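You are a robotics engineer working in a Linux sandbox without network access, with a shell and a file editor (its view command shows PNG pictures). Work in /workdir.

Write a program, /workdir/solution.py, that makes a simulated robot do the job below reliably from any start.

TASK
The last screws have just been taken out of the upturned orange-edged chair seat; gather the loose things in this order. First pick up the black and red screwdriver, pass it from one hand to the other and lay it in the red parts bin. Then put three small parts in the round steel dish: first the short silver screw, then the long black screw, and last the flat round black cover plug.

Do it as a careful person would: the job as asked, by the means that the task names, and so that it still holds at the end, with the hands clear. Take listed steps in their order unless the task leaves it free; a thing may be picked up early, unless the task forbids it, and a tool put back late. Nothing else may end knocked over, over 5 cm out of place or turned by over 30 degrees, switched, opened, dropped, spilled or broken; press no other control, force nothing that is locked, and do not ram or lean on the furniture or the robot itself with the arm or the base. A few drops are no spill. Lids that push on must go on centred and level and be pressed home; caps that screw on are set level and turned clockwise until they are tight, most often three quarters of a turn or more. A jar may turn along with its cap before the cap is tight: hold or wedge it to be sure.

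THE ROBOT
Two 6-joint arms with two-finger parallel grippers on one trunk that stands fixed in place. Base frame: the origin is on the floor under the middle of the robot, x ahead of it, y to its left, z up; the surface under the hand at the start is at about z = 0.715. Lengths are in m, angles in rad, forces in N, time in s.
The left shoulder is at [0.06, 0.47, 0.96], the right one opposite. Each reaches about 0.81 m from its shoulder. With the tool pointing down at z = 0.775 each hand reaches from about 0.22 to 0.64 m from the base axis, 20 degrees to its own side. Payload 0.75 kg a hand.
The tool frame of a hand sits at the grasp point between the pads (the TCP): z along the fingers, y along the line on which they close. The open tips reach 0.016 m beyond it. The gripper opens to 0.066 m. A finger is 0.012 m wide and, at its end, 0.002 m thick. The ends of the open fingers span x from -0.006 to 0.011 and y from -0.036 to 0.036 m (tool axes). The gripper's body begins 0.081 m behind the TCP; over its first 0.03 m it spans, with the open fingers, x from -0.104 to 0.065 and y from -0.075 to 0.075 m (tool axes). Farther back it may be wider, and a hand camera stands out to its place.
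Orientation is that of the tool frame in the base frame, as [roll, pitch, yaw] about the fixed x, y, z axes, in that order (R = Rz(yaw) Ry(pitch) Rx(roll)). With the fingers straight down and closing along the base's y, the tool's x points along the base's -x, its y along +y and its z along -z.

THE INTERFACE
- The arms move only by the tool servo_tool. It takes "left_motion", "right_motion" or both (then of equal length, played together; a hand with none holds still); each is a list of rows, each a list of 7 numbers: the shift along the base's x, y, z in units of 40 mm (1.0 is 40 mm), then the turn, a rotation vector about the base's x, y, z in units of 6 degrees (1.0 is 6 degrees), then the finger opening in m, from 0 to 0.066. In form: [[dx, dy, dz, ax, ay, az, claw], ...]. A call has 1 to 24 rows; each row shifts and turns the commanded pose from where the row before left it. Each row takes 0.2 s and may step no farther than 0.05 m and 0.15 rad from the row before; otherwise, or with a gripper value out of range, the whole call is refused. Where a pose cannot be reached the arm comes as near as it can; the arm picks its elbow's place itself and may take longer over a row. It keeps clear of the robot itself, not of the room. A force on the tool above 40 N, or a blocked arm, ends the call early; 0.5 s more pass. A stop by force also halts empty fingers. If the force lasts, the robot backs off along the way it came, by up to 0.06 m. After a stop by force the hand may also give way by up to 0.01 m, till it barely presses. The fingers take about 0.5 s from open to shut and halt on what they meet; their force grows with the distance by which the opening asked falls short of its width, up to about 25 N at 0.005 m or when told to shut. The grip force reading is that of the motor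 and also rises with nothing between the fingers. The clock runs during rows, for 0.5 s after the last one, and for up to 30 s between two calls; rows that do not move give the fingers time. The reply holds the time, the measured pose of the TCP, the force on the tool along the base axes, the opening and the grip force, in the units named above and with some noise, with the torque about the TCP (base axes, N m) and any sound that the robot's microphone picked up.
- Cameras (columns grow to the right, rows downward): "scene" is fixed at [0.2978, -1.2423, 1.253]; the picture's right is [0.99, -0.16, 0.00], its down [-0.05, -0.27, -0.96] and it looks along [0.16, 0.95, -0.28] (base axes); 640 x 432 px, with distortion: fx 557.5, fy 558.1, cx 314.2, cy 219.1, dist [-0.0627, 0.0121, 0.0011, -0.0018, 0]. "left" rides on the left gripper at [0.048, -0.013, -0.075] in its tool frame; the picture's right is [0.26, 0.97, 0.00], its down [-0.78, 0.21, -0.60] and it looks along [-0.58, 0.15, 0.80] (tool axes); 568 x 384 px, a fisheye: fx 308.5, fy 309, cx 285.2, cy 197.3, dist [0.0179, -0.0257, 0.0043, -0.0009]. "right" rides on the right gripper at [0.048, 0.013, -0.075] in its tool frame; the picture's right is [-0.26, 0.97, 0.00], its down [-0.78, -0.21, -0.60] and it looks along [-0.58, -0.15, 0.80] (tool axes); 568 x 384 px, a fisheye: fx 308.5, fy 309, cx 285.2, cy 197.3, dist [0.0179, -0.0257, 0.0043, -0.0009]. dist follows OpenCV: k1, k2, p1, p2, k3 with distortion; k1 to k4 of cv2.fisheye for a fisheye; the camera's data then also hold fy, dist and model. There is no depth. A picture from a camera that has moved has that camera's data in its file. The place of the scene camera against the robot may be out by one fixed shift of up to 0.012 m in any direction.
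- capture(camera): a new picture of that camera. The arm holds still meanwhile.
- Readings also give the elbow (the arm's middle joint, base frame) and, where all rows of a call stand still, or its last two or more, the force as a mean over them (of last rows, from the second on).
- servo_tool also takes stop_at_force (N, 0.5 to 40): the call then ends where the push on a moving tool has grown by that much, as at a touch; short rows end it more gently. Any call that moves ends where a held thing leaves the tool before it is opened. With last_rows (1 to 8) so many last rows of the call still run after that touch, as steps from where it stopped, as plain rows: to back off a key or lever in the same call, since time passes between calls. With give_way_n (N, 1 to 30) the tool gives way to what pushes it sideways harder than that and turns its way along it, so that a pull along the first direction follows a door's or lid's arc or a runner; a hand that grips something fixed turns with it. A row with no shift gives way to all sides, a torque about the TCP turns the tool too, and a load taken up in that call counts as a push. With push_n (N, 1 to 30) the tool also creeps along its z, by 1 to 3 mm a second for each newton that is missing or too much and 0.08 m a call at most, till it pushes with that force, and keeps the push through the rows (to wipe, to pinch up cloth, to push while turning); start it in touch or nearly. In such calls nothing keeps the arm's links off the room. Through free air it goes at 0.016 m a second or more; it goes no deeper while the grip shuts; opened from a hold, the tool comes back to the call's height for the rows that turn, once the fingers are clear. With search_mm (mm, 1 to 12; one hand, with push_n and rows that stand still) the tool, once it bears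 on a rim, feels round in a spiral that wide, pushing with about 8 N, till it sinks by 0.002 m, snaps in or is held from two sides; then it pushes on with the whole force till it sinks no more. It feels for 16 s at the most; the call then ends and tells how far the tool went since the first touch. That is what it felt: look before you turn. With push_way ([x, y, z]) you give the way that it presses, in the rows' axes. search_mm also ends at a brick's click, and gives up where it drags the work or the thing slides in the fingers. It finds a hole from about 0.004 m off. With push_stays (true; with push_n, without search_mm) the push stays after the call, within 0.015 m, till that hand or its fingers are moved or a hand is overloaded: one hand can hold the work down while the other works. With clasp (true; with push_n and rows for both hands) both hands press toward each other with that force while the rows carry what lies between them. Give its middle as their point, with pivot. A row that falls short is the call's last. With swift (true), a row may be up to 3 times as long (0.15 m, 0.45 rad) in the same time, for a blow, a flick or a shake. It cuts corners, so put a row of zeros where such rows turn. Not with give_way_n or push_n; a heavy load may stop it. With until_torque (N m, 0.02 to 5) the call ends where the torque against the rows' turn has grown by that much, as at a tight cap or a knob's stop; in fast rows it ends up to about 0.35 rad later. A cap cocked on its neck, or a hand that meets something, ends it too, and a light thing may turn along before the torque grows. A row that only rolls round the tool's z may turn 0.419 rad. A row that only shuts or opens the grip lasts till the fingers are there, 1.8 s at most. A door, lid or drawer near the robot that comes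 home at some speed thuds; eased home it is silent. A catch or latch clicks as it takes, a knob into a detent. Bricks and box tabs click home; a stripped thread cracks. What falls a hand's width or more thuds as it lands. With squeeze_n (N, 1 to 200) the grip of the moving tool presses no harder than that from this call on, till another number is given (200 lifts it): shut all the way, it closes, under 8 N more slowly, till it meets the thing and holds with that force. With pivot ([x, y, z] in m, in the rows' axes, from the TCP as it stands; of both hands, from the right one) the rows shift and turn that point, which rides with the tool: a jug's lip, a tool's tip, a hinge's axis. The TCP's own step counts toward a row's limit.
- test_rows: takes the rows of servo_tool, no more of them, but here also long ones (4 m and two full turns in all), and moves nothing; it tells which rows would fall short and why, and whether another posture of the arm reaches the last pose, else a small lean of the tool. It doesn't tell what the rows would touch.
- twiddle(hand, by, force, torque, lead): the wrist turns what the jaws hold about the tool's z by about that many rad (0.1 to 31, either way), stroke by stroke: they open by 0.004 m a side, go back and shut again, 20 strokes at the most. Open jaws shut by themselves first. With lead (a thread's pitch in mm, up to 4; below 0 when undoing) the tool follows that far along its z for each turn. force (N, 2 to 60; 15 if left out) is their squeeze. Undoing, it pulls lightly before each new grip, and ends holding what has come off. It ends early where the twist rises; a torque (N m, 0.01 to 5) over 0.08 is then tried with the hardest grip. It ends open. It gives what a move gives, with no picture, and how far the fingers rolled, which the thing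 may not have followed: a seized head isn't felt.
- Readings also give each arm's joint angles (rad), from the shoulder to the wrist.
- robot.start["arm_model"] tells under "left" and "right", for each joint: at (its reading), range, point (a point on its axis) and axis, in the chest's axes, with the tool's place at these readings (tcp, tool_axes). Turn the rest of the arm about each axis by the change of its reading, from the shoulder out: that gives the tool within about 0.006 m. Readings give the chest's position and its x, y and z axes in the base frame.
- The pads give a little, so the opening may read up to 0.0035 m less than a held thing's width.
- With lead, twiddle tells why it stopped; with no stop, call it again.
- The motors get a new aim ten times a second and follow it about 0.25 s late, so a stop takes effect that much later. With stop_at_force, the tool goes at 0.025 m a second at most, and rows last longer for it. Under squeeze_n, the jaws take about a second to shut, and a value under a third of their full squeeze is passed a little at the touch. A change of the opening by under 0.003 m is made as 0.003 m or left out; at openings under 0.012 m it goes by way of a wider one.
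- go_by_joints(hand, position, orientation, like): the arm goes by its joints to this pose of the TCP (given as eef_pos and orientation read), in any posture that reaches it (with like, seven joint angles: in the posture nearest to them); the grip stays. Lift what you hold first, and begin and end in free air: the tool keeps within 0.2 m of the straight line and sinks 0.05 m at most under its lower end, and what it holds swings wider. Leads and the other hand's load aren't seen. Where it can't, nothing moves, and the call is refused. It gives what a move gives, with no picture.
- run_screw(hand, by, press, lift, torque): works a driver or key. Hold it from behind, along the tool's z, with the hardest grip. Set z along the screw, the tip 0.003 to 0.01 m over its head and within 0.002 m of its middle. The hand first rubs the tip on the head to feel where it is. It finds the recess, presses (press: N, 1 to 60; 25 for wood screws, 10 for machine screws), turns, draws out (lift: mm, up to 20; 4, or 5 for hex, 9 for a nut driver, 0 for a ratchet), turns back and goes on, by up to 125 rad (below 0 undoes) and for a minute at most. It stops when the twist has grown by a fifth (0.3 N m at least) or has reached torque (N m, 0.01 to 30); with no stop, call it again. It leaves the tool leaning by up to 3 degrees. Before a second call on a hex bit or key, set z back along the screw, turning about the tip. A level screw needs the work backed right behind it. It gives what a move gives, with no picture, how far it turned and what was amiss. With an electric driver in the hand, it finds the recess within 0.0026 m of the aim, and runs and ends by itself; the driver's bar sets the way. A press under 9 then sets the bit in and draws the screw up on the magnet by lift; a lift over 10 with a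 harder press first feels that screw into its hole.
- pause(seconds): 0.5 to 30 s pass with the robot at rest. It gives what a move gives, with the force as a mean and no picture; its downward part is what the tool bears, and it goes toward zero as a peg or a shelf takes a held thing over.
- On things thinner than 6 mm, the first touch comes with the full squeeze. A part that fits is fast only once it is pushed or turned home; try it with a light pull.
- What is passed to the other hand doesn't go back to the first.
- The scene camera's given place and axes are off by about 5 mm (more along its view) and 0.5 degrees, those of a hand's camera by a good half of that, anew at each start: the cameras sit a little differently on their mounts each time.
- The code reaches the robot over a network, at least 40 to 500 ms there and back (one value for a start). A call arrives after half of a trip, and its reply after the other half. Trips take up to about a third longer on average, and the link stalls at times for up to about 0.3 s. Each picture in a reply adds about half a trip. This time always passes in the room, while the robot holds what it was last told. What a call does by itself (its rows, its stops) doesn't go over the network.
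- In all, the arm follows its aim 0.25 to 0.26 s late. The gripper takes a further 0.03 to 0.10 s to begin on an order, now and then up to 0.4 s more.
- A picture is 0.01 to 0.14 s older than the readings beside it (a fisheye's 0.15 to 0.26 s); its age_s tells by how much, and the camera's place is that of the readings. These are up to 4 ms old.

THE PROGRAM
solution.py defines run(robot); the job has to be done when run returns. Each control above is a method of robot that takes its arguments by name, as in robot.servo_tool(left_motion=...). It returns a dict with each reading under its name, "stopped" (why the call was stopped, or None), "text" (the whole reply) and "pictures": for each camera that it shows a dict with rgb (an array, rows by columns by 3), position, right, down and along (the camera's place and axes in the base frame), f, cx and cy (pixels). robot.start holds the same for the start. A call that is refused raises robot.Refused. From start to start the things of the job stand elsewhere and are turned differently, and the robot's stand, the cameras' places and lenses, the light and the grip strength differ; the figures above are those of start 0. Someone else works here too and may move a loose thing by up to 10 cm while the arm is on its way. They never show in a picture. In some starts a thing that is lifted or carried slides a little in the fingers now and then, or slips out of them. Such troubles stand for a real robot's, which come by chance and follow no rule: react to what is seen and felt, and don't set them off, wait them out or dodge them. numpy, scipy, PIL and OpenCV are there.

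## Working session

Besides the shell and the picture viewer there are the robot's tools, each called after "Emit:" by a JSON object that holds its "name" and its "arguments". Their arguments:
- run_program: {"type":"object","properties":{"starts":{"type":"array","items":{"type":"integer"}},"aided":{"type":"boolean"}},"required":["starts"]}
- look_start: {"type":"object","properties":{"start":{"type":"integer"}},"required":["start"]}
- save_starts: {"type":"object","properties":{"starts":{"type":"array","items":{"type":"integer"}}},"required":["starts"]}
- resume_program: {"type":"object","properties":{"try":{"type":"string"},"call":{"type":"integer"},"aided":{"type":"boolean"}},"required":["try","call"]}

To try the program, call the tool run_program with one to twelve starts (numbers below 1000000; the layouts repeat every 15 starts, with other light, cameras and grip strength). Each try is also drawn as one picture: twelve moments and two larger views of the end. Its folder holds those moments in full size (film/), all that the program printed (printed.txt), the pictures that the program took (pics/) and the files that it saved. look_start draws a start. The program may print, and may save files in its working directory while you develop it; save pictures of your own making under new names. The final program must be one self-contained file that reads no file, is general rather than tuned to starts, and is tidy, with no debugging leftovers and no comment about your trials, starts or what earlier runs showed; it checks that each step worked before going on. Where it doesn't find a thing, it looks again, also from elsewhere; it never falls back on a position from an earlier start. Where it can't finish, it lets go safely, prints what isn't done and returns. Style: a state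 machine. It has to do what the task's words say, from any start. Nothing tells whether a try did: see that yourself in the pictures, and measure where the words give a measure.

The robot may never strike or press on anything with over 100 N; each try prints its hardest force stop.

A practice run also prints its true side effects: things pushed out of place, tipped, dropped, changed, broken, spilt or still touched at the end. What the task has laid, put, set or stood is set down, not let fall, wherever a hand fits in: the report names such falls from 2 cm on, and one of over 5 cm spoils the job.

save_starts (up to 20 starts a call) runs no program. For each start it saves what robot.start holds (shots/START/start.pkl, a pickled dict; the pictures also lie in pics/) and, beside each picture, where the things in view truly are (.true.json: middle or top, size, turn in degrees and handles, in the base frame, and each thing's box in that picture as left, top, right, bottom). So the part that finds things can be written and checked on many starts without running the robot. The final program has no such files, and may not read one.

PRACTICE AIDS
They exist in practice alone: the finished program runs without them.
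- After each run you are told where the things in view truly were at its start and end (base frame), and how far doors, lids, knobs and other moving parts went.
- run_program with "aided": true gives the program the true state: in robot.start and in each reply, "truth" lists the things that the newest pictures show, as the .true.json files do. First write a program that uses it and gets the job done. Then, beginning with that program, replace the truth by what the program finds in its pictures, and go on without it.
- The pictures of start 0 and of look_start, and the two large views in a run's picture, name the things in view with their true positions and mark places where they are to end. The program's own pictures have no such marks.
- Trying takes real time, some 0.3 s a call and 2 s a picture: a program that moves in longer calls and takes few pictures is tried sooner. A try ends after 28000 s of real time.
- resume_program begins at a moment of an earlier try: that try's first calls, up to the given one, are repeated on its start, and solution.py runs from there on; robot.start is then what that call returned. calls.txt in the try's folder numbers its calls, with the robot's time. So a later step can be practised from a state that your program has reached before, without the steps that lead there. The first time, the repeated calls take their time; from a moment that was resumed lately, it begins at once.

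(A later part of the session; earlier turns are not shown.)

View /workdir/runs/041_start108/film.png

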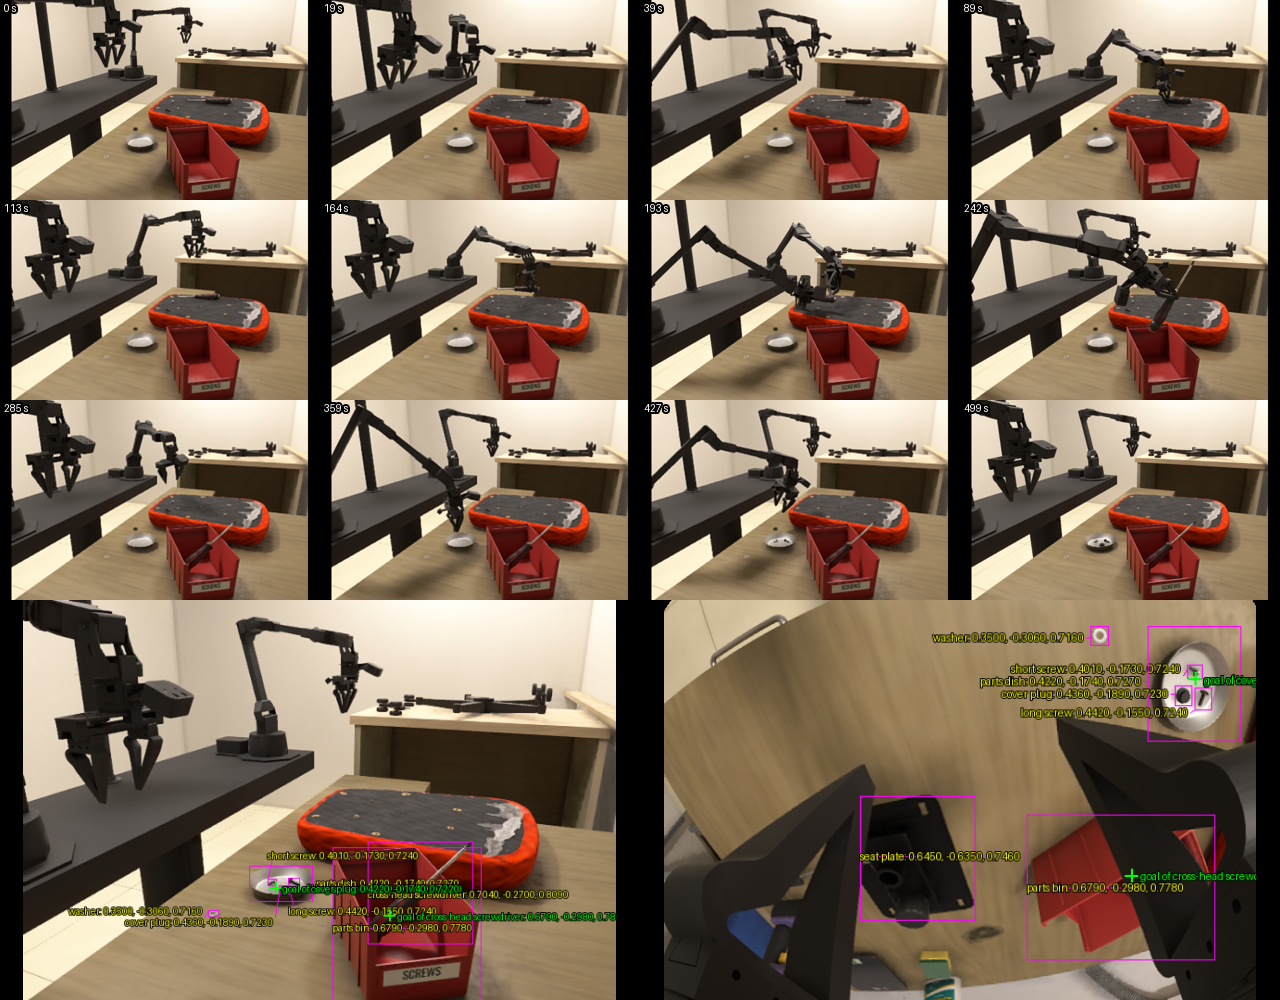

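```bash
cd /workdir/dev && wc -l parts/* && cat parts/60_job*
```

```text
  115 parts/00_head.py
  191 parts/10_arm.py
  175 parts/20_view.py
   38 parts/25_seat.py
  143 parts/30_calib.py
  438 parts/40_things.py
  320 parts/50_plan.py
  494 parts/60_job.py
 1914 total


# ---------------------------------------------------------------- the job

# Hand, place of the tool, swing off the line from the shoulder and lean, both in degrees.
SURVEY = [("right", (0.36, -0.42, 1.02), 0, -10), ("left", (0.38, 0.33, 1.02), 15, -12),
          ("left", (0.52, 0.25, 0.98), 35, -5), ("left", (0.50, 0.10, 0.96), 10, 8),
          ("left", (0.36, 0.08, 0.96), 55, 0), ("left", (0.36, 0.22, 0.94), -25, 10),
          ("right", (0.52, -0.33, 1.00), -15, -10), ("right", (0.50, -0.14, 0.98), 15, 3),
          ("right", (0.42, 0.02, 0.96), -20, 20), ("right", (0.30, 0.00, 0.94), -35, 0),
          ("right", (0.30, -0.18, 0.96), 15, -15)]
SEARCH_SPOTS = np.array(list(itertools.product((0.24, 0.37, 0.5, 0.63), (-0.36, -0.18, 0.0, 0.18, 0.36))))
HOVER = 0.035 * UP
MOST_SETBACKS = 7
MOST_SETBACKS = 3  #DBG


class Job:
    """The state machine: each state is a method that does one step, checks it and returns the next state."""

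    def __init__(self, robot):
        self.robot, self.scene = robot, Scene()
        self.left, self.right = self.arms = [Arm(robot, "left"), Arm(robot, "right")]
        self.calibration = None
        self.todo = [Driver, SHORT_SCREW, LONG_SCREW, PLUG]
        self.setbacks = 0
        self.passed = False
        self.arm = self.left
        self.leads, self.doubted = {}, np.zeros(3)
        self.overview = robot.start["pictures"]["scene"]["rgb"]
        self.found = self.held = self.relay = None
        self.if_holding, self.if_empty = None, self.survey

    def run(self):
        state = self.survey
        while state:
            LOG('STATE', state.__name__)  #DBG
            try:
                state = state()
            except (Trouble, self.robot.Refused, np.linalg.LinAlgError, cv2.error) as trouble:
                print(f"{state.__name__}: {trouble}")
                LOG('TROUBLE',trouble)  #DBG
                self.setbacks += 1
                retry = self.recover if self.setbacks <= MOST_SETBACKS else self.give_up
                state = {self.give_up: self.finish, self.finish: None}.get(state, retry)
        print("Not put away: " + ", ".join(thing.name for thing in self.todo) if self.todo else "All put away.")

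    # ------------------------------------------------------------ moving and looking

    def other(self, arm):
        return self.right if arm is self.left else self.left

    def travel(self, arm, pose, opening=None):
        gap = arm.gap if opening is None else opening
        arm.follow(self.scene.route(arm, self.other(arm), pose, max(gap, arm.gap)), opening)
        arm.learn_bias()

    def park(self, arm):
        place = np.array([0.34, arm.shoulder[1], 1.0])
        if length(arm.pose.p - place) > 0.08:
            self.travel(arm, Pose(place, downward(0.0, 0.0)))

    def go(self, arm, pose, opening=None):
        self.park(self.other(arm))
        self.travel(arm, pose, opening)

    def look(self, arm):
        view = View(arm, self.robot.capture(camera=arm.side)["pictures"][arm.side])
        if self.calibration:
            self.calibration.add(view, self.scene.seat)
        return view

    def note_dish(self, views):
        """Takes the dish's place from these views, and tells whether they show it."""
        dishes = [dish for view in views for dish in Dish.sightings(view, self.scene.seat, self.scene.dish)]
        LOG('dish',dishes[-2:])  #DBG
        self.scene.dish = max(dishes, key=merit, default=self.scene.dish)
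        return bool(dishes)

    def note_bin(self, views):
        found = Bin.find(views, self.scene.seat, self.scene.bin)
        LOG('bin',found and (found.place,round(np.degrees(bearing(found.frame.R[:,0]))),len(found.maps)))  #DBG
        self.scene.bin = found or self.scene.bin
        return bool(found)

    def bin_moved(self):
        """Whether the fixed camera shows the bin elsewhere than last time; its earlier views then count no more."""
        before, self.overview = self.overview, self.robot.capture(camera="scene")["pictures"]["scene"]["rgb"]
        gains = white_balance([before])
        moved = Bin.has_moved(recoloured(before, gains), recoloured(self.overview, gains))
        if moved and self.scene.bin:
            self.scene.bin = self.scene.bin._replace(maps=[])
        return moved

    def reaches(self, place):
        return [length((place - arm.shoulder)[:2]) for arm in self.arms]

    def look_at(self, target, distance, arm=None, slant=0.0):
        if arm is None:
            left, right = self.reaches(target)
            arm = self.right if right < max(left, 0.68) else self.left
        pose = self.scene.lookout(arm, target, distance, slant)
        if pose:
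            self.go(arm, pose, None if len(arm.load) else OPEN)
        return self.look(arm)

    def spots_round(self, place):
        """Where to look for a thing: where it was last, if anywhere, and then ever farther round there."""
        spots = SEARCH_SPOTS + [0.03 * np.sin(2.5 * self.setbacks), 0.045 * (-1) ** self.setbacks]
        if place is not None:
            spots = [place] + sorted(spots, key=lambda spot: length(spot - place[:2]))
        return [at_height(spot, self.scene.seat.ground(spot)) for spot in spots]

    def seek_bin(self):
        """Looks at the bin, and from further sides if fewer than three views show it where it now stands."""
        self.bin_moved()
        if not any(self.note_bin([self.look_at(spot + 0.06 * UP, 0.35, self.right)])
                   for spot in self.spots_round(self.scene.bin and self.scene.bin.place)):
            raise Trouble("the bin is not in sight")
        for ahead, slant in ((-0.06, 0.35), (0.06, -0.35), (-0.06, -0.35)):
            if len(self.scene.bin.maps) < 3:
                self.note_bin([self.look_at(self.scene.bin.place + [ahead, 0.0, 0.06], 0.35, self.right, slant=slant)])

    def seek_dish(self, slant=0.0):
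        """Finds the dish and returns a view that is aimed at it."""
        for spot in self.spots_round(self.scene.dish and self.scene.dish.place):
            for _ in range(3):
                view = self.look_at(spot, 0.25, self.right, slant)
                if not self.note_dish([view]):
                    break
                if length(self.scene.dish.place - spot) < 0.02:
                    return view
                spot = self.scene.dish.place
        raise Trouble("the dish is not in sight")

    def shut(self, arm, narrowest, widest):
        arm.set_fingers(0.0, 0.006)
        LOG('gap', arm.side, arm.gap)  #DBG
        if not narrowest <= arm.gap <= widest:
            width = arm.gap
            arm.set_fingers(min(width + 0.03, OPEN))
            arm.line(backed(arm.pose, 0.06))
            raise Trouble(f"the {arm.side} fingers shut to {1000 * width:.0f} mm, which is no proper hold")

    @staticmethod
    def lift(arm, height):
        arm.line(backed(arm.pose, 0.02).shifted(height * UP))

    @staticmethod
    def let_go(arm, by):
        arm.load = NO_LOAD
        arm.set_fingers(min(arm.gap + by, OPEN), 0.005)

    def release_at(self, arm, pose, by):
        arm.line(pose, step=0.004, free=False)
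        LOG('release err',(arm.pose.p-pose.p)*1000)  #DBG
        arm.insist_on(pose, 0.012)
        SNAP(self,'pre-release')  #DBG
        self.let_go(arm, by)
        arm.line(backed(arm.pose, 0.06))

    # ------------------------------------------------------------ states

    def survey(self):
        views = []
        self.left.gains = self.right.gains = np.ones(3)
        for side, place, swing, lean in SURVEY:
            arm, place = getattr(self, side), np.array(place) + 0.01 * self.setbacks * UP
            self.go(arm, Pose(place, downward(arm.bearing_to(place) + np.radians(swing), np.radians(lean))), OPEN)
            views.append(self.look(arm))
        for arm in self.arms:
            own = [view for view in views if view.arm is arm]
            fit_mount(arm, own)
            pictures = [view.rgb for view in own]
            arm.gains = white_balance(pictures) * dimming(pictures)
            for view in own:
                view.rgb = recoloured(view.rgb, arm.gains)
                view.refresh()
        calibration = Calibration(self.arms, views, Seat(views))
        self.scene.seat, self.calibration = Seat(views), calibration
        self.note_dish(views)
        self.note_bin(views)
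        for thing in self.todo:
            sightings = [found for view in views for found in thing.sightings(view, self.scene.seat)]
            if sightings:
                self.leads[thing] = max(sightings, key=merit).place
        self.if_empty = self.find_containers
        return self.find_containers

    def find_containers(self):
        if not self.scene.dish:
            self.seek_dish()
        if not self.scene.bin:
            self.seek_bin()
        return self.find_driver

    def find_driver(self):
        for spot in self.spots_round(self.leads.get(Driver)):
            sightings = Driver.sightings(self.look_at(spot, 0.32), self.scene.seat)
            if sightings:
                self.found = max(sightings, key=merit)
                self.leads[Driver] = self.found.place
                return self.pick_driver
        raise Trouble("the screwdriver is not in sight")

    def driver_pinch(self, arm, station, slack, steepest):
        place, ground = self.found.at(station), self.scene.seat.ground(self.found.at(Driver.BALANCE))
        return self.scene.pinch(arm, ground, place, 0.0025, bearing(self.found.axis), slack, 0.06, steepest)

    def grip_driver(self, arm, pose, narrowest):
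        self.arm = arm
        self.go(arm, backed(pose, 0.07), 0.06)
        view = self.look(arm)
        LOG('still there',self.found.likeness(view, Driver.evidence(view)))  #DBG
        if self.found.likeness(view, Driver.evidence(view)).max() < 0.35:
            raise Trouble("the screwdriver is no longer where it was")
        arm.approach(pose)
        self.shut(arm, narrowest, 0.036)
        self.held = self.found.between_fingers(arm.pose)

    def pick_driver(self):
        """The left hand takes the handle by its belly, which leaves the neck for the right one."""
        arm = self.right if self.passed else self.left
        pose = self.driver_pinch(arm, Driver.NECK if self.passed else Driver.BELLY, 0.03, 0.5)
        if not pose:
            return self.draw_driver
        self.grip_driver(arm, pose, 0.015)
        if self.passed:
            arm.load, self.if_holding = self.held.swept(), self.lay_driver
            self.lift(arm, TABLE_Z + Bin.HEIGHT + 0.02 - pose.p[2])
        else:
            arm.load, self.if_holding = self.held.spheres(), self.hand_over
        return self.if_holding

    def part_places(self):
        return np.reshape([place for thing, place in self.leads.items() if thing is not Driver], (-1, 3))

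    def draw_driver(self):
        """Slides a screwdriver that lies too far off for a good hold nearer to the hand."""
        arms = [self.right] if self.passed else self.arms
        for station, arm in itertools.product((Driver.NECK, 0.025, 0.17, 0.21), arms):
            pose = self.driver_pinch(arm, station, 0.4 if station < 0.15 else 0.7, 0.85)
            if pose:
                self.grip_driver(arm, pose, 0.001)
                ground = self.scene.seat.ground(self.found.at(Driver.BALANCE))
                goal = self.scene.resting(arm, self.held, ground, arms[0], self.part_places())
                arm.line(pose.shifted(0.008 * UP), free=False)
                arm.line(goal.shifted(0.005 * UP), free=False)
                self.leads[Driver] = self.held.carried(goal).place
                self.release_at(arm, goal, 0.025)
                return self.find_driver
        raise Trouble("the screwdriver is out of reach")

    def hand_over(self):
        scene, giver, taker = self.scene, self.left, self.right
        wanted = scene.neck_grip(taker)
        give, take = scene.meeting(giver, self.held, taker, wanted)
        self.lift(giver, 0.03)
        self.go(giver, give)
        giver.settle(give, 0.005)
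        for higher in (0.0, 0.05):
            self.travel(taker, scene.watching(take).shifted(higher * UP), OPEN)
            driver = self.held.carried(giver.pose).seen_again(self.look(taker), giver.pose.R[:, 1])
            if driver:
                break
        else:
            raise Trouble("the right camera does not see the screwdriver in the left hand")
        axes = turn(np.cross(take.R @ wanted.axis, driver.axis)) @ take.R
        taker.approach(Pose.holding(wanted.at(Driver.NECK), driver.at(Driver.NECK), axes), scene.NECK_GAP)
        SNAP(self,'pre-take')  #DBG
        self.shut(taker, 0.015, 0.036)
        self.held = driver.between_fingers(taker.pose)
        self.arm, self.passed, self.if_holding, taker.load = taker, True, self.lay_driver, self.held.swept()
        self.let_go(giver, 0.04)
        giver.line(backed(giver.pose, 0.07))
        SNAP(self,'taken')  #DBG
        return self.lay_driver

    def lay_driver(self):
        scene, arm = self.scene, self.arm
        self.seek_bin()
        plan = scene.plan_laying(arm, self.held)
        if not plan:
            raise Trouble("the hand cannot get the screwdriver down into the bin")
        rest, over, pose = plan
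        self.leads[Driver], self.if_empty = rest.place, self.check_driver
        self.go(arm, over)
        if self.bin_moved() and length(scene.bin.place - self.doubted) > 0.008:
            self.doubted = scene.bin.place
            raise Trouble("the bin seems to have moved")
        LOG('rest',rest.place,np.degrees([bearing(rest.axis),np.arcsin(rest.axis[2])]))  #DBG
        self.lower_driver(arm, over, pose)
        SNAP(self,'pre-release')  #DBG
        self.let_go(arm, 0.016)
        scene.laid = rest
        arm.line(backed(arm.pose, 0.09))
        return self.check_driver

    def lower_driver(self, arm, over, pose):
        """Sets the butt on the bin's floor; if the handle has sagged, the hand then sinks on an arc round the butt."""
        def butt(sag):
            return self.held.sagged(sag).at(Driver.STATIONS[0])

        mouth = at_height(over.out(butt(0.0)), TABLE_Z + Bin.HEIGHT + 0.03)
        entry = Pose.holding(butt(self.held.sag_in(self.look(arm))), mouth, over.R)
        arm.line(entry)
        arc = [Pose.holding(butt(sag), pose.out(butt(0.0)), pose.R)
               for sag in [*np.arange(1.1 * self.held.sag_in(self.look(arm)), 0.09, -0.12), 0.0]]
        arm.line(arc[0].toward(entry, 0.25))
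        for step in [arc[0].toward(entry, 0.08)] + arc:
            arm.line(step, step=0.004, free=False)
            LOG('arc err',(arm.pose.p-step.p)*1000,round(1000*length(arm.pose.p - pose.p)))  #DBG
            if length(arm.pose.p - pose.p) > 0.028:
                arm.insist_on(step, 0.014)
            elif length(arm.pose.p - step.p) > 0.008:
                break

    def check_driver(self):
        for slant in (0.0, 0.35, -0.35):
            view = self.look_at(self.scene.bin.place + 0.06 * UP, 0.3, self.right, slant=slant)
            SNAP(self,'laid')  #DBG
            if self.note_bin([view]) and self.scene.bin.holds_handle(view):
                return self.next_thing()
        self.scene.laid, self.if_empty = None, self.find_driver
        raise Trouble("the screwdriver is not in the bin")

    def next_thing(self):
        self.todo.pop(0)
        self.if_empty, self.setbacks = self.find_part, 0
        return self.find_part if self.todo else self.finish

    def sight_part(self, view):
        """The sightings, within reach and outside the dish, of the part whose turn it is."""
        return [found for found in self.todo[0].sightings(view, self.scene.seat)
                if not self.scene.dish.spans(found.place) and min(self.reaches(found.place)) < 0.71]

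    def demand(self, found):
        """The score that a sighting needs: more where another part lies, less near where this one got lost."""
        own, *others = (length((found.place - self.leads.get(part, np.inf))[:2]) for part in self.todo)
        if min(others, default=np.inf) < 0.025:
            return 0.88
        return 0.72 if own < 0.1 and self.setbacks else 0.8

    def find_part(self):
        """Looks from several sides until two views agree on where the part is and how it rests."""
        part, slants = self.todo[0], itertools.cycle((-0.15, 0.2, -0.4, 0.4))
        for spot in self.spots_round(self.leads.get(part)):
            earlier = []
            for slant in itertools.islice(slants, 4):
                sightings = self.sight_part(self.look_at(spot, 0.21 if earlier else 0.27, slant=slant))
                LOG('sight',[(f.place.round(4),f.axis.round(2),round(f.score,2)) for f in sightings])  #DBG
                self.found = max((new.joined(old) for new in sightings for old in earlier), key=merit, default=None)
                if self.found and self.found.score > self.demand(self.found):
                    LOG('joined',self.found.place,self.found.axis,self.found.score)  #DBG
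                    self.leads[part] = self.found.place
                    return self.pick_part
                best = max(sightings, key=merit, default=None)
                if best and best.score > self.demand(best) - 0.05:
                    spot, earlier = best.place, earlier + sightings
                elif not earlier:
                    break
        if self.scene.dish.spans(self.leads.get(part, np.inf)):
            self.if_empty = self.check_part
        raise Trouble(f"the {part.name} is not in sight")

    def part_pinch(self):
        """The hand to take the part, and its pose; an easy pose goes before a tight one, then right before left."""
        for limit, arm in itertools.product((1.1, 4.0), (self.right, self.left)):
            if arm is self.left:
                self.relay = self.scene.relay(self.left, self.right, self.calibration.views)
            pose = self.scene.pinch(arm, self.found.ground, *self.todo[0].handhold(self.found), limit=limit,
                                    best_lean=self.relay[2] if arm is self.left else 0.0)
            if pose:
                return arm, pose
        raise Trouble(f"the {self.todo[0].name} is out of reach")

    def pick_part(self):
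        part, found = self.todo[0], self.found
        arm, pose = self.part_pinch()
        self.arm = arm
        self.go(arm, backed(pose, 0.07), Scene.PART_GAP)
        shift = self.last_look(arm)
        place, pose = found.place + shift, pose.shifted(shift)
        arm.approach(pose)
        SNAP(self,'pre-pinch')  #DBG
        self.shut(arm, 0.0015, 2 * part.head + 0.004)
        if found.axis[2] > 0.9 and arm.gap > part.head + part.shank - 0.001:
            # The very tips have caught the head, which lies flat on the ground: take the shank instead.
            arm.set_fingers(Scene.PART_GAP)
            arm.approach(pose.shifted(0.0015 * UP))
            self.shut(arm, 0.0015, 2 * part.head + 0.004)
        self.held = Hold(arm.pose.into(at_height(place, found.ground)) * [1, 0, 1], np.arcsin(-pose.R[2, 0]))
        arm.load = part.spheres(arm.pose.into(place) * [1, 0, 1], found.axis @ pose.R)
        self.if_holding = self.lay_part if arm is self.right else self.bring_nearer
        self.lift(arm, 0.015)
        SNAP(self,'lifted')  #DBG
        return self.if_holding

    def last_look(self, arm):
        """By how much the hand, just short of the part, sees it off its place."""
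        posture = self.found.scores.argmax()
        sightings = self.sight_part(self.look(arm))
        shifts = [seen.places[posture] - self.found.place for seen in sightings if seen.score > 0.8]
        shift = min(shifts, key=length, default=np.zeros(3))
        LOG('shift',shift*1000,len(shifts))  #DBG
        if length(shift) > 0.008:
            self.leads[self.todo[0]] = self.found.place + shift
            raise Trouble(f"the {self.todo[0].name} is no longer where it was")
        return shift

    def set_down(self, pose):
        self.go(self.arm, pose.shifted(0.02 * UP))
        self.arm.line(pose.shifted(0.008 * UP), step=0.004)
        self.leads[self.todo[0]] = pose.out(self.held.foot)
        self.release_at(self.arm, pose, 0.014)

    def bring_nearer(self):
        """The left hand cannot reach the dish, so it sets the part down where the right one can."""
        pose = self.held.over(self.left, *self.relay)
        self.go(self.left, pose.shifted(HOVER))
        self.note_dish([self.look(self.left)])
        LOG('room',self.scene.elbow_room(self.calibration.views)(self.relay[0]))  #DBG
        if self.scene.elbow_room(self.calibration.views)(self.relay[0]) < 0.02:
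            self.relay = self.scene.relay(self.left, self.right, self.calibration.views, self.held.lean)
            raise Trouble("the spot on the table is no longer bare")
        self.set_down(pose)
        return self.find_part

    def lay_part(self):
        scene, arm = self.scene, self.arm
        expected, pose = scene.dish.place, scene.dish_pose(arm, self.held)
        self.if_empty = self.check_part
        self.go(arm, pose.shifted(HOVER))
        if not self.note_dish([self.look(arm)]):
            self.seek_dish()
        if length(scene.dish.place - expected) > 0.01:
            raise Trouble("the dish is no longer where it was")
        self.set_down(pose.shifted(scene.dish.place - expected))
        return self.check_part

    def check_part(self):
        part = self.todo[0]
        for slant in 0.4 * np.sin(self.setbacks + np.array([0.0, 2.1, -2.1])):
            view = self.seek_dish(slant)
            contents = self.scene.dish.contents(view)
            new = cdist(contents, self.scene.contents).min(1, initial=1.0) > 0.004
            LOG('contents',len(self.scene.contents),len(contents),new.sum())  #DBG
            if new.sum() * Dish.PITCH ** 2 > 0.3 * part.area:
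                self.scene.contents = contents
                return self.next_thing()
        self.if_empty = self.find_part
        raise Trouble(f"the {part.name} is not in the dish")

    def recover(self):
        """Gets the hands into free air and takes the job up again where it stands."""
        reply = self.robot.pause(seconds=0.5)
        for arm in (self.other(self.arm), self.arm):
            arm.read(reply)
            halted = arm.halted
            if len(arm.load) and arm.gap < 0.001:
                self.leads[self.todo[0]] = arm.pose.p
            if arm.opening == 0 and (arm.gap < 0.001 or not len(arm.load)):
                self.let_go(arm, 0.02)
            if halted:
                if not len(arm.load):
                    with suppress(Trouble):
                        arm.line(backed(arm.pose, 0.05))
                arm.withdraw()
        return self.if_holding if len(self.arm.load) else self.if_empty

    def give_up(self):
        """Sets down whatever is still in a hand."""
        self.recover()
        arm = self.arm
        if len(arm.load):
            if self.todo[0] is Driver:
                pose = self.scene.resting(arm, self.held, TABLE_Z if self.passed else SEAT_Z, arm, self.part_places())
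            else:
                pose = self.held.over(arm, *self.scene.relay(arm, arm, self.calibration.views))
            self.go(arm, pose.shifted(HOVER))
            self.release_at(arm, pose, 0.025)
        return self.finish

    def finish(self):
        for arm in (self.arm, self.other(self.arm)):
            self.park(arm)


def merit(sighting):
    return sighting.score


def run(robot):
    Job(robot).run()
```

```bash
cd /workdir/dev && cat parts/10_arm.py && grep -n -B12 -A6 pause ../runs/041_start111/calls.txt
```

```text
# ---------------------------------------------------------------- arms

def stated_pose(picture):
    axes = np.array([picture["right"], picture["down"], picture["along"]]).T
    return Pose(np.array(picture["position"]), Rotation.from_matrix(axes).as_matrix())


class Arm:
    """One arm: its kinematics, what is known of their errors, and moves that allow for friction."""

    # Joint zeros (6), place of the shoulder (3), scale of the links (1), turn of the camera (3).
    ERROR_SPREAD = np.r_[0.008, 0.008, 0.01, 0.04, 0.04, 0.05, [0.0025] * 3, 0.006, [0.004] * 3]
    # How straight the elbow and the wrist may get, and how far plans keep from each joint's two ends.
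    STRAIGHTEST = 0.45, 0.05
    SPARE = np.array([(0.08, 0.08, 0.25, 0.08, 0.15, 0.08), (0.08, 0.02, 0.08, 0.08, 0.08, 0.08)])

    def __init__(self, robot, side):
        self.robot, self.side = robot, side
        model = robot.start["arm_model"][side]
        _, shoulder, _, elbow, _, wrist, _ = np.array(model["point"])
        self.mirror = np.sign(model["axis"][0][2])
        self.shoulder = shoulder + robot.start["chest position"]
        self.upper, self.fore = length(elbow - shoulder), length(wrist - elbow)
        self.hand = length(model["tcp"] - wrist)
        self.crook = np.arccos((elbow - shoulder)[2] / self.upper) - model["at"][1]
        self.lowest, self.highest = (np.delete(model["range"], 2, axis=0) + [0.02, -0.02]).T
        self.lowest[2], self.lowest[4] = self.STRAIGHTEST
        self.error = np.zeros(len(self.ERROR_SPREAD))
        self.read(robot.start)
        self.stated_mount = self.reading.inverse().then(stated_pose(robot.start["pictures"][side]))
        self.mount, self.gains = self.stated_mount, np.ones(3)
        self.command, self.opening, self.load = self.reading, OPEN, NO_LOAD
        self.lag, self.bias, self.halted = np.zeros(6), np.zeros(6), False
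        self.berth = 0.009

    def read(self, reply):
        axes = Rotation.from_euler("xyz", reply[self.side + "_orientation"]).as_matrix()
        self.reading = Pose(np.array(reply[self.side + "_eef_pos"]), axes)
        self.joints = self.inverse(self.reading)
        self.gap = reply[self.side + "_finger_gap"]

    def elbow_and_wrist(self, q, scale=1.0):
        waist = rot_z(self.mirror * q[0])
        elbow = self.shoulder + scale * self.upper * waist @ rot_y(q[1] + self.crook)[:, 2]
        return elbow, elbow + scale * self.fore * waist @ rot_y(q[1] + q[2])[:, 2]

    def forward(self, q, scale=1.0):
        axes = (rot_z(self.mirror * q[0]) @ rot_y(q[1] + q[2]) @ rot_z(self.mirror * q[3])
                @ rot_y(q[4]) @ rot_z(self.mirror * q[5]))
        return Pose(self.elbow_and_wrist(q, scale)[1] + self.hand * axes[:, 2], axes)

    def inverse(self, pose, scale=1.0):
        wrist = (pose.p - self.hand * pose.R[:, 2] - self.shoulder) / scale
        cosine = (wrist @ wrist - self.upper ** 2 - self.fore ** 2) / (2 * self.upper * self.fore)
        bend = np.arccos(np.clip(cosine, -1, 1))
        pitch = (np.arctan2(length(wrist[:2]), wrist[2])
                 - np.arctan2(self.fore * np.sin(bend), self.upper + self.fore * np.cos(bend)))
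        rest = (rot_z(bearing(wrist)) @ rot_y(pitch + bend)).T @ pose.R
        return np.array([self.mirror * bearing(wrist), pitch - self.crook, bend + self.crook,
                         self.mirror * bearing(rest[:, 2]), np.arccos(np.clip(rest[2, 2], -1, 1)),
                         self.mirror * np.arctan2(rest[2, 1], -rest[2, 0])])

    def true_pose(self, joints, error=None):
        """Where the tool really is at these joint readings."""
        error = self.error if error is None else error
        return self.forward(joints + error[:6], 1 + error[9]).shifted(error[6:9])

    def joints_for(self, pose):
        return self.inverse(pose.shifted(-self.error[6:9]), 1 + self.error[9]) - self.error[:6]

    def room(self, pose):
        """How far the nearest joint is from its end at this pose; below zero it is out of reach."""
        q = self.joints_for(pose)
        beyond = length(pose.p - self.hand * pose.R[:, 2] - self.shoulder) - self.upper - self.fore
        return ([q - self.lowest, self.highest - q] - self.SPARE).min() - 10 * max(beyond, 0.0)

    @property
    def pose(self):
        return self.true_pose(self.joints)

    def load_at(self, pose):
        """Balls (x, y, z, radius) that cover what the hand holds."""
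        return np.column_stack([pose.out(self.load[:, :3]), self.load[:, 3]])

    def bearing_to(self, place):
        return bearing(place[:2] - self.shoulder[:2])

    def lag_after(self, lag, step, q):
        """How far friction leaves each joint from its command after a step toward q."""
        reach = length((self.elbow_and_wrist(q)[1] + self.forward(q).p)[:2] / 2 - self.shoulder[:2])
        ahead = np.array([-0.0015, 0.0, -0.004, 0.0, -0.002, 0.0])
        back = np.array([0.0015, max(0.085 * reach - 0.014, 0.0), 0.004, 0.0, 0.002, 0.0])
        return np.where(np.abs(step) < 0.0008, lag, np.where(step > 0, ahead, back))

    def follow(self, path, opening=None):
        """Runs through these joint readings, slowly where the elbow is so straight that friction reads as a push."""
        if opening is not None:
            self.opening = opening
        commands, before = [], self.joints
        for goal in path:
            count = int(abs(goal[2] - before[2]) / max(0.2 * (min(goal[2], before[2]) - 0.5), 0.018)) + 1
            for q in np.linspace(before, goal, count + 1)[1:]:
                self.lag, before = self.lag_after(self.lag, q - before, q), q
                aim = self.inverse(self.forward(q - self.lag).nudged(-self.bias))
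                commands.append(self.forward(np.clip(aim, self.lowest, self.highest)))
        self.send([(pose, self.opening) for pose in commands + commands[-1:] * 3])

    def send(self, steps):
        """Plays commanded poses and openings; raises Trouble if the robot ends a call early."""
        for first in range(0, len(steps), 24):
            rows = []
            for pose, opening in steps[first:first + 24]:
                step = self.command.step_to(pose)
                step /= max(1, length(step[:3]) / 0.049, length(step[3:]) / 0.148)
                rows.append([*(step[:3] / 0.04), *(np.degrees(step[3:]) / 6), float(opening)])
                self.command = self.command.nudged(step)
            reply = self.robot.servo_tool(**{self.side + "_motion": rows})
            self.read(reply)
            hindrance = reply["stopped"]
            if "robot's body" in reply["text"]:
                hindrance, self.berth = "too near the robot's body", self.berth + 0.004
            self.halted = bool(hindrance) or length(self.reading.p - self.command.p) > 0.06
            if self.halted:
                self.command, self.lag, self.bias = self.reading, np.zeros(6), np.zeros(6)
                raise Trouble(f"the {self.side} arm stopped short ({hindrance or 'no reason given'})")
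            if len(self.load) and self.gap < 0.001:
                raise Trouble(f"the {self.side} hand has lost what it held")

    def learn_bias(self):
        """Notes how the arm, at rest in free air, stands off its command."""
        self.bias = self.command.step_to(self.forward(self.joints - self.lag))

    def swing_path(self, start, end, pace=1.0):
        a, b = self.forward(start), self.forward(end)
        count = max(length(b.p - a.p) / 0.025, np.abs(end - start).max() / 0.09,
                    Rotation.from_matrix(b.R @ a.R.T).magnitude() / 0.1)
        return list(np.linspace(start, end, int(np.ceil(count / pace)) + 1)[1:])

    def line(self, pose, opening=None, step=0.012, free=True):
        """Moves straight to a pose; free is False where the move may end in a touch."""
        start = self.pose
        way = start.step_to(pose)
        count = int(max(length(way[:3]) / step, length(way[3:]) / 0.08)) + 1
        self.follow([self.joints_for(start.nudged(way * (k + 1) / count)) for k in range(count)], opening)
        if free:
            self.learn_bias()

    def settle(self, pose, within=0.0015, opening=None, step=0.012):
        """Moves straight to a pose and corrects until the readings agree with it."""
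        for _ in range(4):
            self.line(pose, opening, step)
            if length(self.pose.p - pose.p) < within:
                return

    def approach(self, pose, opening=None):
        """Closes in on a pose along the fingers, in ever shorter moves that each correct the last."""
        for distance, step in ((0.03, 0.012), (0.01, 0.006), (0.0, 0.004)):
            self.line(pose.shifted(-distance * pose.R[:, 2]), opening, step)
            LOG('approach',distance,((self.pose.p-pose.shifted(-distance * pose.R[:, 2]).p)*1000).round(1))  #DBG
        for _ in range(3):
            before = self.pose.p
            if length((before - pose.p) / [0.0022, 0.0022, 0.0013]) < 1:
                break
            self.line(pose)
            LOG('approach +',((self.pose.p-pose.p)*1000).round(1))  #DBG
            if length(self.pose.p - before) < 0.2 * length(before - pose.p) - 0.0005:
                break
        self.insist_on(pose, 0.007)

    def insist_on(self, pose, within):
        miss = length(self.pose.p - pose.p)
        if miss > within:
            self.berth += 0.003
            self.line(backed(self.pose, 0.03))
            raise Trouble(f"the {self.side} hand stays {1000 * miss:.0f} mm off its aim")

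    def withdraw(self):
        """Raises the arm and then bends it, in turn, so that the friction of the two joints does not add up."""
        shoulder, elbow = np.eye(6)[1:3]
        raised = self.joints - 0.22 * shoulder
        bent = raised + 0.03 * shoulder + max(0.85 - raised[2], 0.0) * elbow
        self.follow(self.swing_path(self.joints, raised, 0.5) + self.swing_path(raised, bent, 0.5))

    def set_fingers(self, opening, step=0.02):
        """Opens or shuts the fingers, by at most `step` a row, with the arm at rest."""
        count = int(abs(opening - self.gap) / step) + 1
        openings = list(np.linspace(min(max(self.gap, 0.0), OPEN), opening, count + 1)[1:])
        self.opening = opening
        self.send([(self.command, value) for value in openings + [opening] * 3])
101-101 311.0 s capture
102-102 313.9 s servo_tool
103-103 313.9 s capture
104-104 316.9 s servo_tool
105-105 317.0 s capture
106-106 319.4 s servo_tool
107-107 321.6 s servo_tool
108-108 323.4 s servo_tool
109-109 324.8 s servo_tool
110-110 326.2 s servo_tool
111-111 327.5 s servo_tool
112-112 329.9 s servo_tool
113:113 331.0 s pause
114-114 333.2 s servo_tool
115-115 335.4 s servo_tool
116-116 338.9 s servo_tool
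117-117 341.3 s servo_tool
118-118 341.4 s capture
119-119 344.3 s servo_tool
120-120 344.4 s capture
121-121 347.6 s servo_tool
122-122 347.6 s capture
123-123 350.4 s servo_tool
124-124 352.6 s servo_tool
125-125 354.4 s servo_tool
126-126 355.7 s servo_tool
127-127 359.5 s servo_tool
128-128 361.3 s servo_tool
129-129 363.5 s servo_tool
130:130 364.6 s pause
131-131 366.9 s servo_tool
132-132 367.0 s capture
133-133 370.0 s servo_tool
134-134 370.0 s capture
135-135 373.3 s servo_tool
136-136 373.4 s capture
```

```bash
cd /workdir/dev && cat parts/50_plan.py
```

```text
# ---------------------------------------------------------------- planning

def finger_spheres():
    sections = np.array(View.FINGER_SECTIONS)[::-1]
    for z in (0.0145, 0.008, 0.0, -0.01, -0.022, -0.036, -0.05, -0.064, -0.078):
        x0, x1, y0, y1 = (np.interp(z, sections[:, 0], column) for column in sections.T[1:])
        radius = min((y1 - y0) / 2, 0.008)
        for x, y in itertools.product((x0 + radius, x1 - radius), (y0 + radius, min(y1, 0.031) - radius)):
            yield x, y, z, radius + 0.05 * (0.0145 - z)


FINGER_SPHERES = np.array(list(finger_spheres()))
BODY_SPHERES = np.array([(x, y, -0.091, 0.013) for x in (-0.009, 0.008, 0.024) for y in np.linspace(-0.066, 0.066, 8)]
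                        + [(0.055, -0.015, -0.084, 0.016), (0.055, 0.015, -0.084, 0.016), (-0.05, 0, -0.135, 0.026),
                           (-0.09, 0, -0.125, 0.038), (0, 0, -0.125, 0.036), (0, 0, -0.17, 0.046)])


def hand_spheres(pose, gap):
    """Balls (x, y, z, radius) that cover the hand."""
    fingers = [finger_points(FINGER_SPHERES[:, :3], side, gap) for side in (-1, 1)]
    return np.column_stack([pose.out(np.vstack(fingers + [BODY_SPHERES[:, :3]])),
                            np.concatenate([FINGER_SPHERES[:, 3]] * 2 + [BODY_SPHERES[:, 3]])])


def arm_spheres(arm, pose, gap):
    forearm = np.linspace(*arm.elbow_and_wrist(arm.joints_for(pose)), 6)
    return np.vstack([hand_spheres(pose, gap), np.column_stack([forearm, np.full(6, 0.048)])])


def apart(first, second):
    return (cdist(first[:, :3], second[:, :3]) - first[:, 3:] - second[:, 3]).min()


def short(value, wanted):
    """Cost of falling short of a wanted length: 1 for each millimetre."""
    return 1000 * max(wanted - value, 0.0)


def strain(arm, pose):
    """Cost of a pose near or beyond the end of the arm's reach."""
    return 0.1 * short(arm.room(pose), 0.0) + 0.001 * short(arm.room(pose), 0.25)


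def cheapest(cost, *ranges, rounds=25, limit=3.0):
    """The best values within any of these sets of bounds, and whether they meet all demands."""
    def search(bounds, count):
        return differential_evolution(lambda values: cost(*values), bounds, maxiter=count, popsize=14, atol=0.004,
                                      tol=0, recombination=0.9, polish=False, seed=0)

    if len(ranges) > 2:
        ranges = sorted(ranges, key=lambda bounds: search(bounds, rounds // 4).fun)[:2]
    result = min((search(bounds, rounds) for bounds in ranges), key=lambda result: result.fun)
    LOG('cheapest',cost.__qualname__,round(result.fun,2),result.x.round(3),result.nfev)  #DBG
    return result.x, result.fun < limit


def grip_on(station, tilt):
    """The screwdriver in the frame of a hand that has it at this distance from the butt."""
    axis = rot_y(tilt)[:, 0]
    return Driver(PADS - station * axis, axis, 0.0)


def hand_for(held, station, place, heading, rise, roll):
    """The pose of a hand that brings a point of the held screwdriver to a place."""
    down = unit(UP - held.axis * held.axis[2])
    own = np.column_stack([held.axis, [0.0, np.sign(held.axis[0]), 0.0], down])
    return Pose.holding(held.at(station), place, rot_z(heading) @ rot_y(-rise) @ rot_x(np.pi + roll) @ own.T)


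class Hold(namedtuple("Hold", "foot lean")):
    """How a small part was taken: the point of the hand that was on the ground below it, and the hand's lean."""

    def over(self, arm, spot, swing, lean):
        """The pose that stands it on a spot, with the hand swung off the line from the shoulder and leaning."""
        lift = 0.006 * abs(lean - self.lean)
        return Pose.holding(self.foot, spot + lift * UP, downward(arm.bearing_to(spot) + swing, lean))


class Scene:
    """What stands where, and the hand poses that suit it."""

    STAND = np.array([0.175, 0.84])
    PART_GAP, NECK_GAP = 0.038, 0.055

    def __init__(self):
        self.seat = self.bin = self.dish = self.laid = None
        self.contents = np.zeros((0, 3))

    @classmethod
    def off_stand(cls, spheres):
        return (length(np.maximum(spheres[:, :3:2] - cls.STAND, 0)) - spheres[:, 3]).min()

    def clearance(self, spheres):
        points = spheres[:, :3]
        distances = [points[:, 2] - TABLE_Z]
        if self.seat:
            distances.append(np.maximum(self.seat.beyond(points) - 0.008, points[:, 2] - SEAT_Z))
        distances += [thing.distance(points) - 0.004 for thing in (self.bin, self.dish, self.laid) if thing]
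        return min((np.min(distances, axis=0) - spheres[:, 3]).min(), self.off_stand(spheres))

    def unfit(self, arm, pose, gap, margin=0.0):
        """Cost of a pose that is out of reach, touches something, or reads as too near the robot's stand."""
        as_read = hand_spheres(arm.forward(arm.joints_for(pose)), gap)
        return (strain(arm, pose) + short(self.clearance(hand_spheres(pose, gap)), margin)
                + short(self.off_stand(as_read), arm.berth))

    def route(self, arm, other, goal, gap):
        """Joint readings that lead to a pose, with the shoulder raised wherever something is in the way."""
        others = arm_spheres(other, other.pose, other.gap)

        def free(joints):
            pose = arm.true_pose(joints)
            spheres = np.vstack([arm_spheres(arm, pose, gap), arm.load_at(pose)])
            return min(self.clearance(spheres), apart(spheres, others))

        path = np.array([arm.joints] + arm.swing_path(arm.joints, arm.joints_for(goal)))
        steps, shoulder = np.arange(len(path)), np.eye(6)[1]
        margins = np.minimum(np.minimum(free(path[0]) + 0.015 * steps, free(path[-1]) + 0.015 * steps[::-1]), 0.04)
        options = np.arange(0, 0.7, 0.02)
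        lifts = np.array([next((lift for lift in options if free(q - lift * shoulder) >= margin), np.inf)
                          for q, margin in zip(path, margins)])
        if np.isinf(lifts).any():
            raise Trouble(f"the {arm.side} arm has no free way")
        lifts = (lifts - 0.04 * np.maximum(np.abs(steps[:, None] - steps) - 1, 0)).max(1)
        raised = path - np.outer(lifts, shoulder)
        return [q for ends in zip([path[0], *raised], [*raised, path[-1]]) for q in arm.swing_path(*ends, 1.3)]

    def lookout(self, arm, target, distance, slant):
        """A pose from which the camera has the target in plain view, from above or slanted to one side."""
        outward = arm.bearing_to(target)
        sight = rot_y(-0.3)[:, 2]

        def pose(swing, lean, roll):
            return Pose.holding(arm.mount.p + distance * sight, target,
                                rot_z(outward) @ rot_x(roll) @ rot_y(-lean) @ downward(swing, -0.3))

        def cost(swing, lean, roll):
            hand = pose(swing, lean, roll)
            return (lean ** 2 + (roll - slant) ** 2 + 0.2 * swing ** 2 + strain(arm, hand)
                    + short(self.clearance(np.vstack([hand_spheres(hand, OPEN), arm.load_at(hand)])), 0.04))

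        values, fine = cheapest(cost, [(-1.3, 1.3), (-0.4, 1.2), (-0.5, 0.5)], rounds=15)
        return pose(*values) if fine else None

    def pinch(self, arm, ground, place, tips, heading, slack=0.25, gap=PART_GAP, steepest=0.72,
              best_lean=0.0, limit=3.0):
        """A pose with `place` between the pads and the fingertips `tips` above the ground, or None."""
        outward = arm.bearing_to(place)

        def pose(swing, lean):
            aside = 0.003 * np.sin(lean)
            depth = (place[2] - ground - tips - (0.005 - abs(aside)) * abs(np.sin(lean))) / np.cos(lean)
            return Pose.holding(FINGERTIP + [aside, 0.0, -depth], place, downward(outward + swing, lean))

        def cost(swing, lean):
            hand = pose(swing, lean)
            askew = 0.0 if heading is None else abs(wrap(2 * (outward + swing - heading)) / 2)
            return ((lean - best_lean) ** 2 + 0.05 * swing ** 2 + 3 * askew ** 2 + 0.03 * short(slack, askew)
                    + self.unfit(arm, hand, gap) + 0.002 * self.unfit(arm, backed(hand, 0.02), gap + 0.02)
                    + self.unfit(arm, backed(hand, 0.07), gap, 0.005)
                    + 0.1 * short(self.clearance(hand_spheres(hand, gap)[-len(BODY_SPHERES):]), arm.berth))

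        values, fine = cheapest(cost, [(-2.6, 2.6), (-steepest, steepest)], limit=limit)
        return pose(*values) if fine else None

    def dish_pose(self, arm, hold):
        """A pose that holds a small part just over a free spot of the dish's floor."""
        taken = self.dish.place + np.vstack([self.contents[::7], UP]) + 0.008 * UP
        taken = np.column_stack([taken, np.zeros(len(taken))])

        def pose(radius, angle, swing, more):
            return hold.over(arm, self.dish.place + radius * rot_z(angle)[:, 0] + 0.0015 * UP, swing, hold.lean + more)

        def cost(radius, angle, swing, more):
            hand = pose(radius, angle, swing, more)
            load = arm.load_at(hand)
            outermost = (length((load[:, :3] - self.dish.place)[:, :2]) + load[:, 3]).max()
            return (0.05 * short(apart(np.vstack([hand_spheres(hand, 0.03), load]), taken), 0.008)
                    + 0.2 * short(Dish.FLOOR - 0.006, outermost) + 100 * (radius - 0.02) ** 2 + 0.05 * swing ** 2
                    + more ** 2 + self.unfit(arm, hand, 0.034) + self.unfit(arm, hand.shifted(0.04 * UP), 0.034))

        values, fine = cheapest(cost, [(0, 0.027), (-np.pi, np.pi), (-1.5, 1.5), (-0.6, 0.6)])
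        if not fine:
            raise Trouble("the dish is out of reach")
        return pose(*values)

    def elbow_room(self, views):
        """A function that tells how far a spot is from anything but bare table; later views count for more."""
        votes = 0.0
        for view in views:
            sheet = view.sheet((0.4, 0.0), 0.3, 0.003, TABLE_Z)
            wood = colours(sheet.rgb).wood & (tints(sheet.rgb)[1] > 0.065)
            votes = np.where(sheet.seen & self.seat.surface(view, sheet, 0.0), 0.7 * votes + wood - 0.55, votes)
        DBG.append(morph(votes > 0, cv2.MORPH_CLOSE, 1))  #DBG
        bare = morph(votes > 0, cv2.MORPH_CLOSE, 1)
        room = cv2.distanceTransform(bare.astype(np.uint8), cv2.DIST_L2, 5) * sheet.pitch
        return lambda spot: min(sample(room, sheet.pixel([spot]))[0], length(spot - self.dish.place) - Dish.RIM)

    def relay(self, giver, taker, views, best_lean=0.0):
        """A bare spot of the table that both hands reach, with the giver's swing and lean there."""
        room, hold = self.elbow_room(views), Hold(FINGERTIP + 0.002 * UP, best_lean)

        def cost(x, y, swing, lean):
            spot = np.array([x, y, TABLE_Z])
            return (0.03 * short(room(spot), 0.06) + 0.004 * short(x, 0.33)
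                    + 0.05 * swing ** 2 + (lean - best_lean) ** 2
                    + self.unfit(giver, hold.over(giver, spot, swing, lean), 0.034)
                    + strain(taker, hold.over(taker, spot, 0.0, 0.0)))

        (x, y, swing, lean), fine = cheapest(cost, [(0.26, 0.55), (-0.2, 0.1), (-1.0, 1.0), (0.0, 0.6)], rounds=40)
        if not fine:
            raise Trouble("there is no bare spot that both hands reach")
        return np.array([x, y, TABLE_Z]), swing, lean

    def resting(self, arm, held, ground, taker, avoid):
        """A pose near the present one that lays the screwdriver on the ground, handy for the taker."""
        start = arm.pose
        now = held.carried(start).at(Driver.STATIONS)

        def pose(x, y, heading, roll):
            return hand_for(held, 0.0, Driver.lying(x, y, heading, ground + 0.003).butt, heading, -Driver.DIP, roll)

        def cost(x, y, heading, roll, lean):
            hand = pose(x, y, heading, roll)
            spheres = held.carried(hand).spheres()
            points, belly = spheres[:, :3], held.carried(hand).at(Driver.BELLY)
            inside = -self.seat.beyond(points).max() if ground == SEAT_Z else points[:, 0].min() - 0.26
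            swing = wrap(2 * (heading - taker.bearing_to(belly))) / 2
            again = Pose(belly, downward(taker.bearing_to(belly) + swing, lean))
            return (3 * length(points - now).max() + 3 * roll ** 2 + lean ** 2 + 0.2 * swing ** 2
                    + 0.5 * np.log1p(strain(taker, again) + strain(taker, backed(again, 0.07)))
                    + 0.01 * short(0.6, length((belly - taker.shoulder)[:2]))
                    + 0.05 * short(inside, 0.07) + short(self.clearance(spheres + [0, 0, 0.03, 0]), 0.02)
                    + 0.07 * short(cdist(np.vstack(np.linspace(now, points, 6)), avoid).min(initial=1), 0.04)
                    + self.unfit(arm, hand, 0.05) + strain(arm, backed(hand, 0.05))
                    + max(strain(arm, start.toward(hand, share)) for share in (0.25, 0.5, 0.75)))

        ranges = [[(0.3, 0.7), (-0.4, 0.4), (way - 1.7, way + 1.7), (-0.3, 0.3), (0.0, 0.4)]
                  for way in bearing(now[-1] - now[0]) + np.array([-1.4, 1.4])]
        values, fine = cheapest(cost, *ranges, rounds=50, limit=6.0)
        if not fine:
            raise Trouble("there is no room to put the screwdriver down")
        return pose(*values[:4])

    # For each edge of the bin: where along it the shaft rests, how far off the butt lies and how askew;
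    # then how much steeper and higher than at rest the screwdriver is let go, and the hand's roll about it.
    LAYINGS = [[(edge, edge + 0.1), (-along, along), runs, (-0.3, 0.3), (0.02, 0.4), (0.0, 0.02), (-1.2, 1.2)]
               for edge, along, runs in [(0, 0.05, (0.18, 0.196)), (1, 0.05, (0.13, 0.156)),
                                         (2, 0.085, (0.08, 0.12)), (3, 0.085, (0.08, 0.12))]]

    def laying(self, held, edge, along, run, skew, steeper, higher, roll):
        """The screwdriver at rest with its butt on the bin's floor, and the hand's poses over and in the bin."""
        facing, inner, top = Bin.EDGES[int(edge)]
        frame = Pose(at_height(self.bin.place, Bin.FLOOR_Z + Driver.RADII[0]), self.bin.frame.R @ rot_z(facing))
        butt = frame.out([inner, along, 0.0] - run * rot_z(skew)[:, 0])
        heading, rise = bearing(frame.R[:, 0]) + skew, np.arctan2(top - Driver.RADII[0], run)
        hand = hand_for(held, Driver.STATIONS[0], butt + higher * UP, heading, rise + steeper, roll)
        axis = (rot_z(heading) @ rot_y(-rise))[:, 0]
        flatter = turn(0.15 * np.cross(hand.R[:, 2], UP)) @ hand.R
        over = Pose.holding(hand.into(butt), butt + 0.35 * (frame.p - butt), flatter)
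        over = over._replace(p=at_height(over.p, TABLE_Z + Bin.HEIGHT + Driver.NECK + 0.012))
        return Driver(butt - Driver.STATIONS[0] * axis, axis, 0.0), over, hand

    def laying_cost(self, arm, held, *values):
        rest, over, hand = self.laying(held, *values)
        _, along, run, skew, _, _, roll = values
        driver = held.carried(hand)
        fall, overhang = driver.place[2] - rest.place[2], 0.218 - run / length(rest.axis[:2])
        return (25 * fall + 0.05 * short(0.014, fall)
                + 0.9 * rest.axis[2] + 5 * overhang + 0.05 * short(run, 0.11) - 0.7
                + 0.7 * skew ** 2 + 7 * along ** 2 + 0.1 * roll ** 2 + 0.1 * short(0.97, driver.axis[2])
                + 0.3 * short((self.bin.distance(driver.at(Driver.STATIONS)) - Driver.RADII)[:6].min(), 0.008)
                + self.unfit(arm, hand, 0.036, 0.001) + self.unfit(arm, backed(hand, 0.04), 0.036)
                + self.unfit(arm, hand.toward(over, 0.22), 0.036) + strain(arm, over))

    def plan_laying(self, arm, held):
        values, fine = cheapest(lambda *values: self.laying_cost(arm, held, *values), *self.LAYINGS, rounds=72)
        return self.laying(held, *values) if fine else None

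    def neck_grip(self, arm):
        """The hold on the handle's neck that sets the screwdriver down best in the bin."""
        def cost(tilt, *values):
            held = grip_on(Driver.NECK, tilt)
            return 0.2 * np.sin(tilt) ** 2 + 0.05 * (tilt > 1.5) + self.laying_cost(arm, held, *values)

        ranges = [[tilts] + bounds for tilts in ((-0.4, 0.7), (np.pi - 0.7, np.pi + 0.4)) for bounds in self.LAYINGS]
        return grip_on(Driver.NECK, cheapest(cost, *ranges, rounds=72)[0][0])

    @staticmethod
    def watching(pose):
        """A pose short of this one from which the camera sees what the fingers are to take."""
        return pose.shifted(pose.R @ [0.03, 0.0, -0.11])

    def meeting(self, giver, held, taker, wanted):
        """Poses of both hands for the handover, low over the seat."""
        def poses(x, y, z, heading, rise, roll, spread):
            return [hand_for(grip, Driver.NECK, np.array([x, y, z]), heading, rise, roll + side * spread / 2)
                    for grip, side in ((held, -1), (wanted, 1))]

        def cost(*values):
            give, take = poses(*values)
            driver, (z, _, rise, _, spread) = held.carried(give), values[2:]
            between = apart(arm_spheres(giver, give, OPEN), arm_spheres(taker, take, self.NECK_GAP))
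            return (4 * (z - SEAT_Z) + rise ** 2 + 0.5 * (abs(spread) - 1.6) ** 2
                    + 0.004 * short(-self.seat.beyond(driver.at(np.array([0.03, 0.16]))).max(), 0.07)
                    + 0.02 * taker.joints_for(take)[5] ** 2 + short(self.clearance(driver.spheres()), 0.035)
                    + self.unfit(giver, give, OPEN, 0.03) + self.unfit(taker, take, self.NECK_GAP, 0.03)
                    + strain(taker, backed(take, -0.02)) + strain(taker, self.watching(take))
                    + 0.01 * short(1.0, abs(taker.joints_for(take) - taker.joints_for(self.watching(take))).max())
                    + strain(giver, backed(give, 0.07)) + short(between, 0.014) + 0.02 * short(between, 0.03))

        ranges = [[(0.3, 0.62), (-0.15, 0.2), (SEAT_Z + 0.05, SEAT_Z + 0.2), (way - 1.2, way + 1.2),
                   (-0.5, 0.5), (-0.6, 0.6), spreads] for way, spreads in ((0.0, (1.0, 2.6)), (np.pi, (-2.6, -1.0)))]
        values, fine = cheapest(cost, *ranges, rounds=60)
        if not fine:
            raise Trouble("the hands cannot meet")
        LOG('meet','a.joints',giver.joints_for(poses(*values)[0]).round(2),taker.joints_for(poses(*values)[1]).round(2))  #DBG
        return poses(*values)
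```

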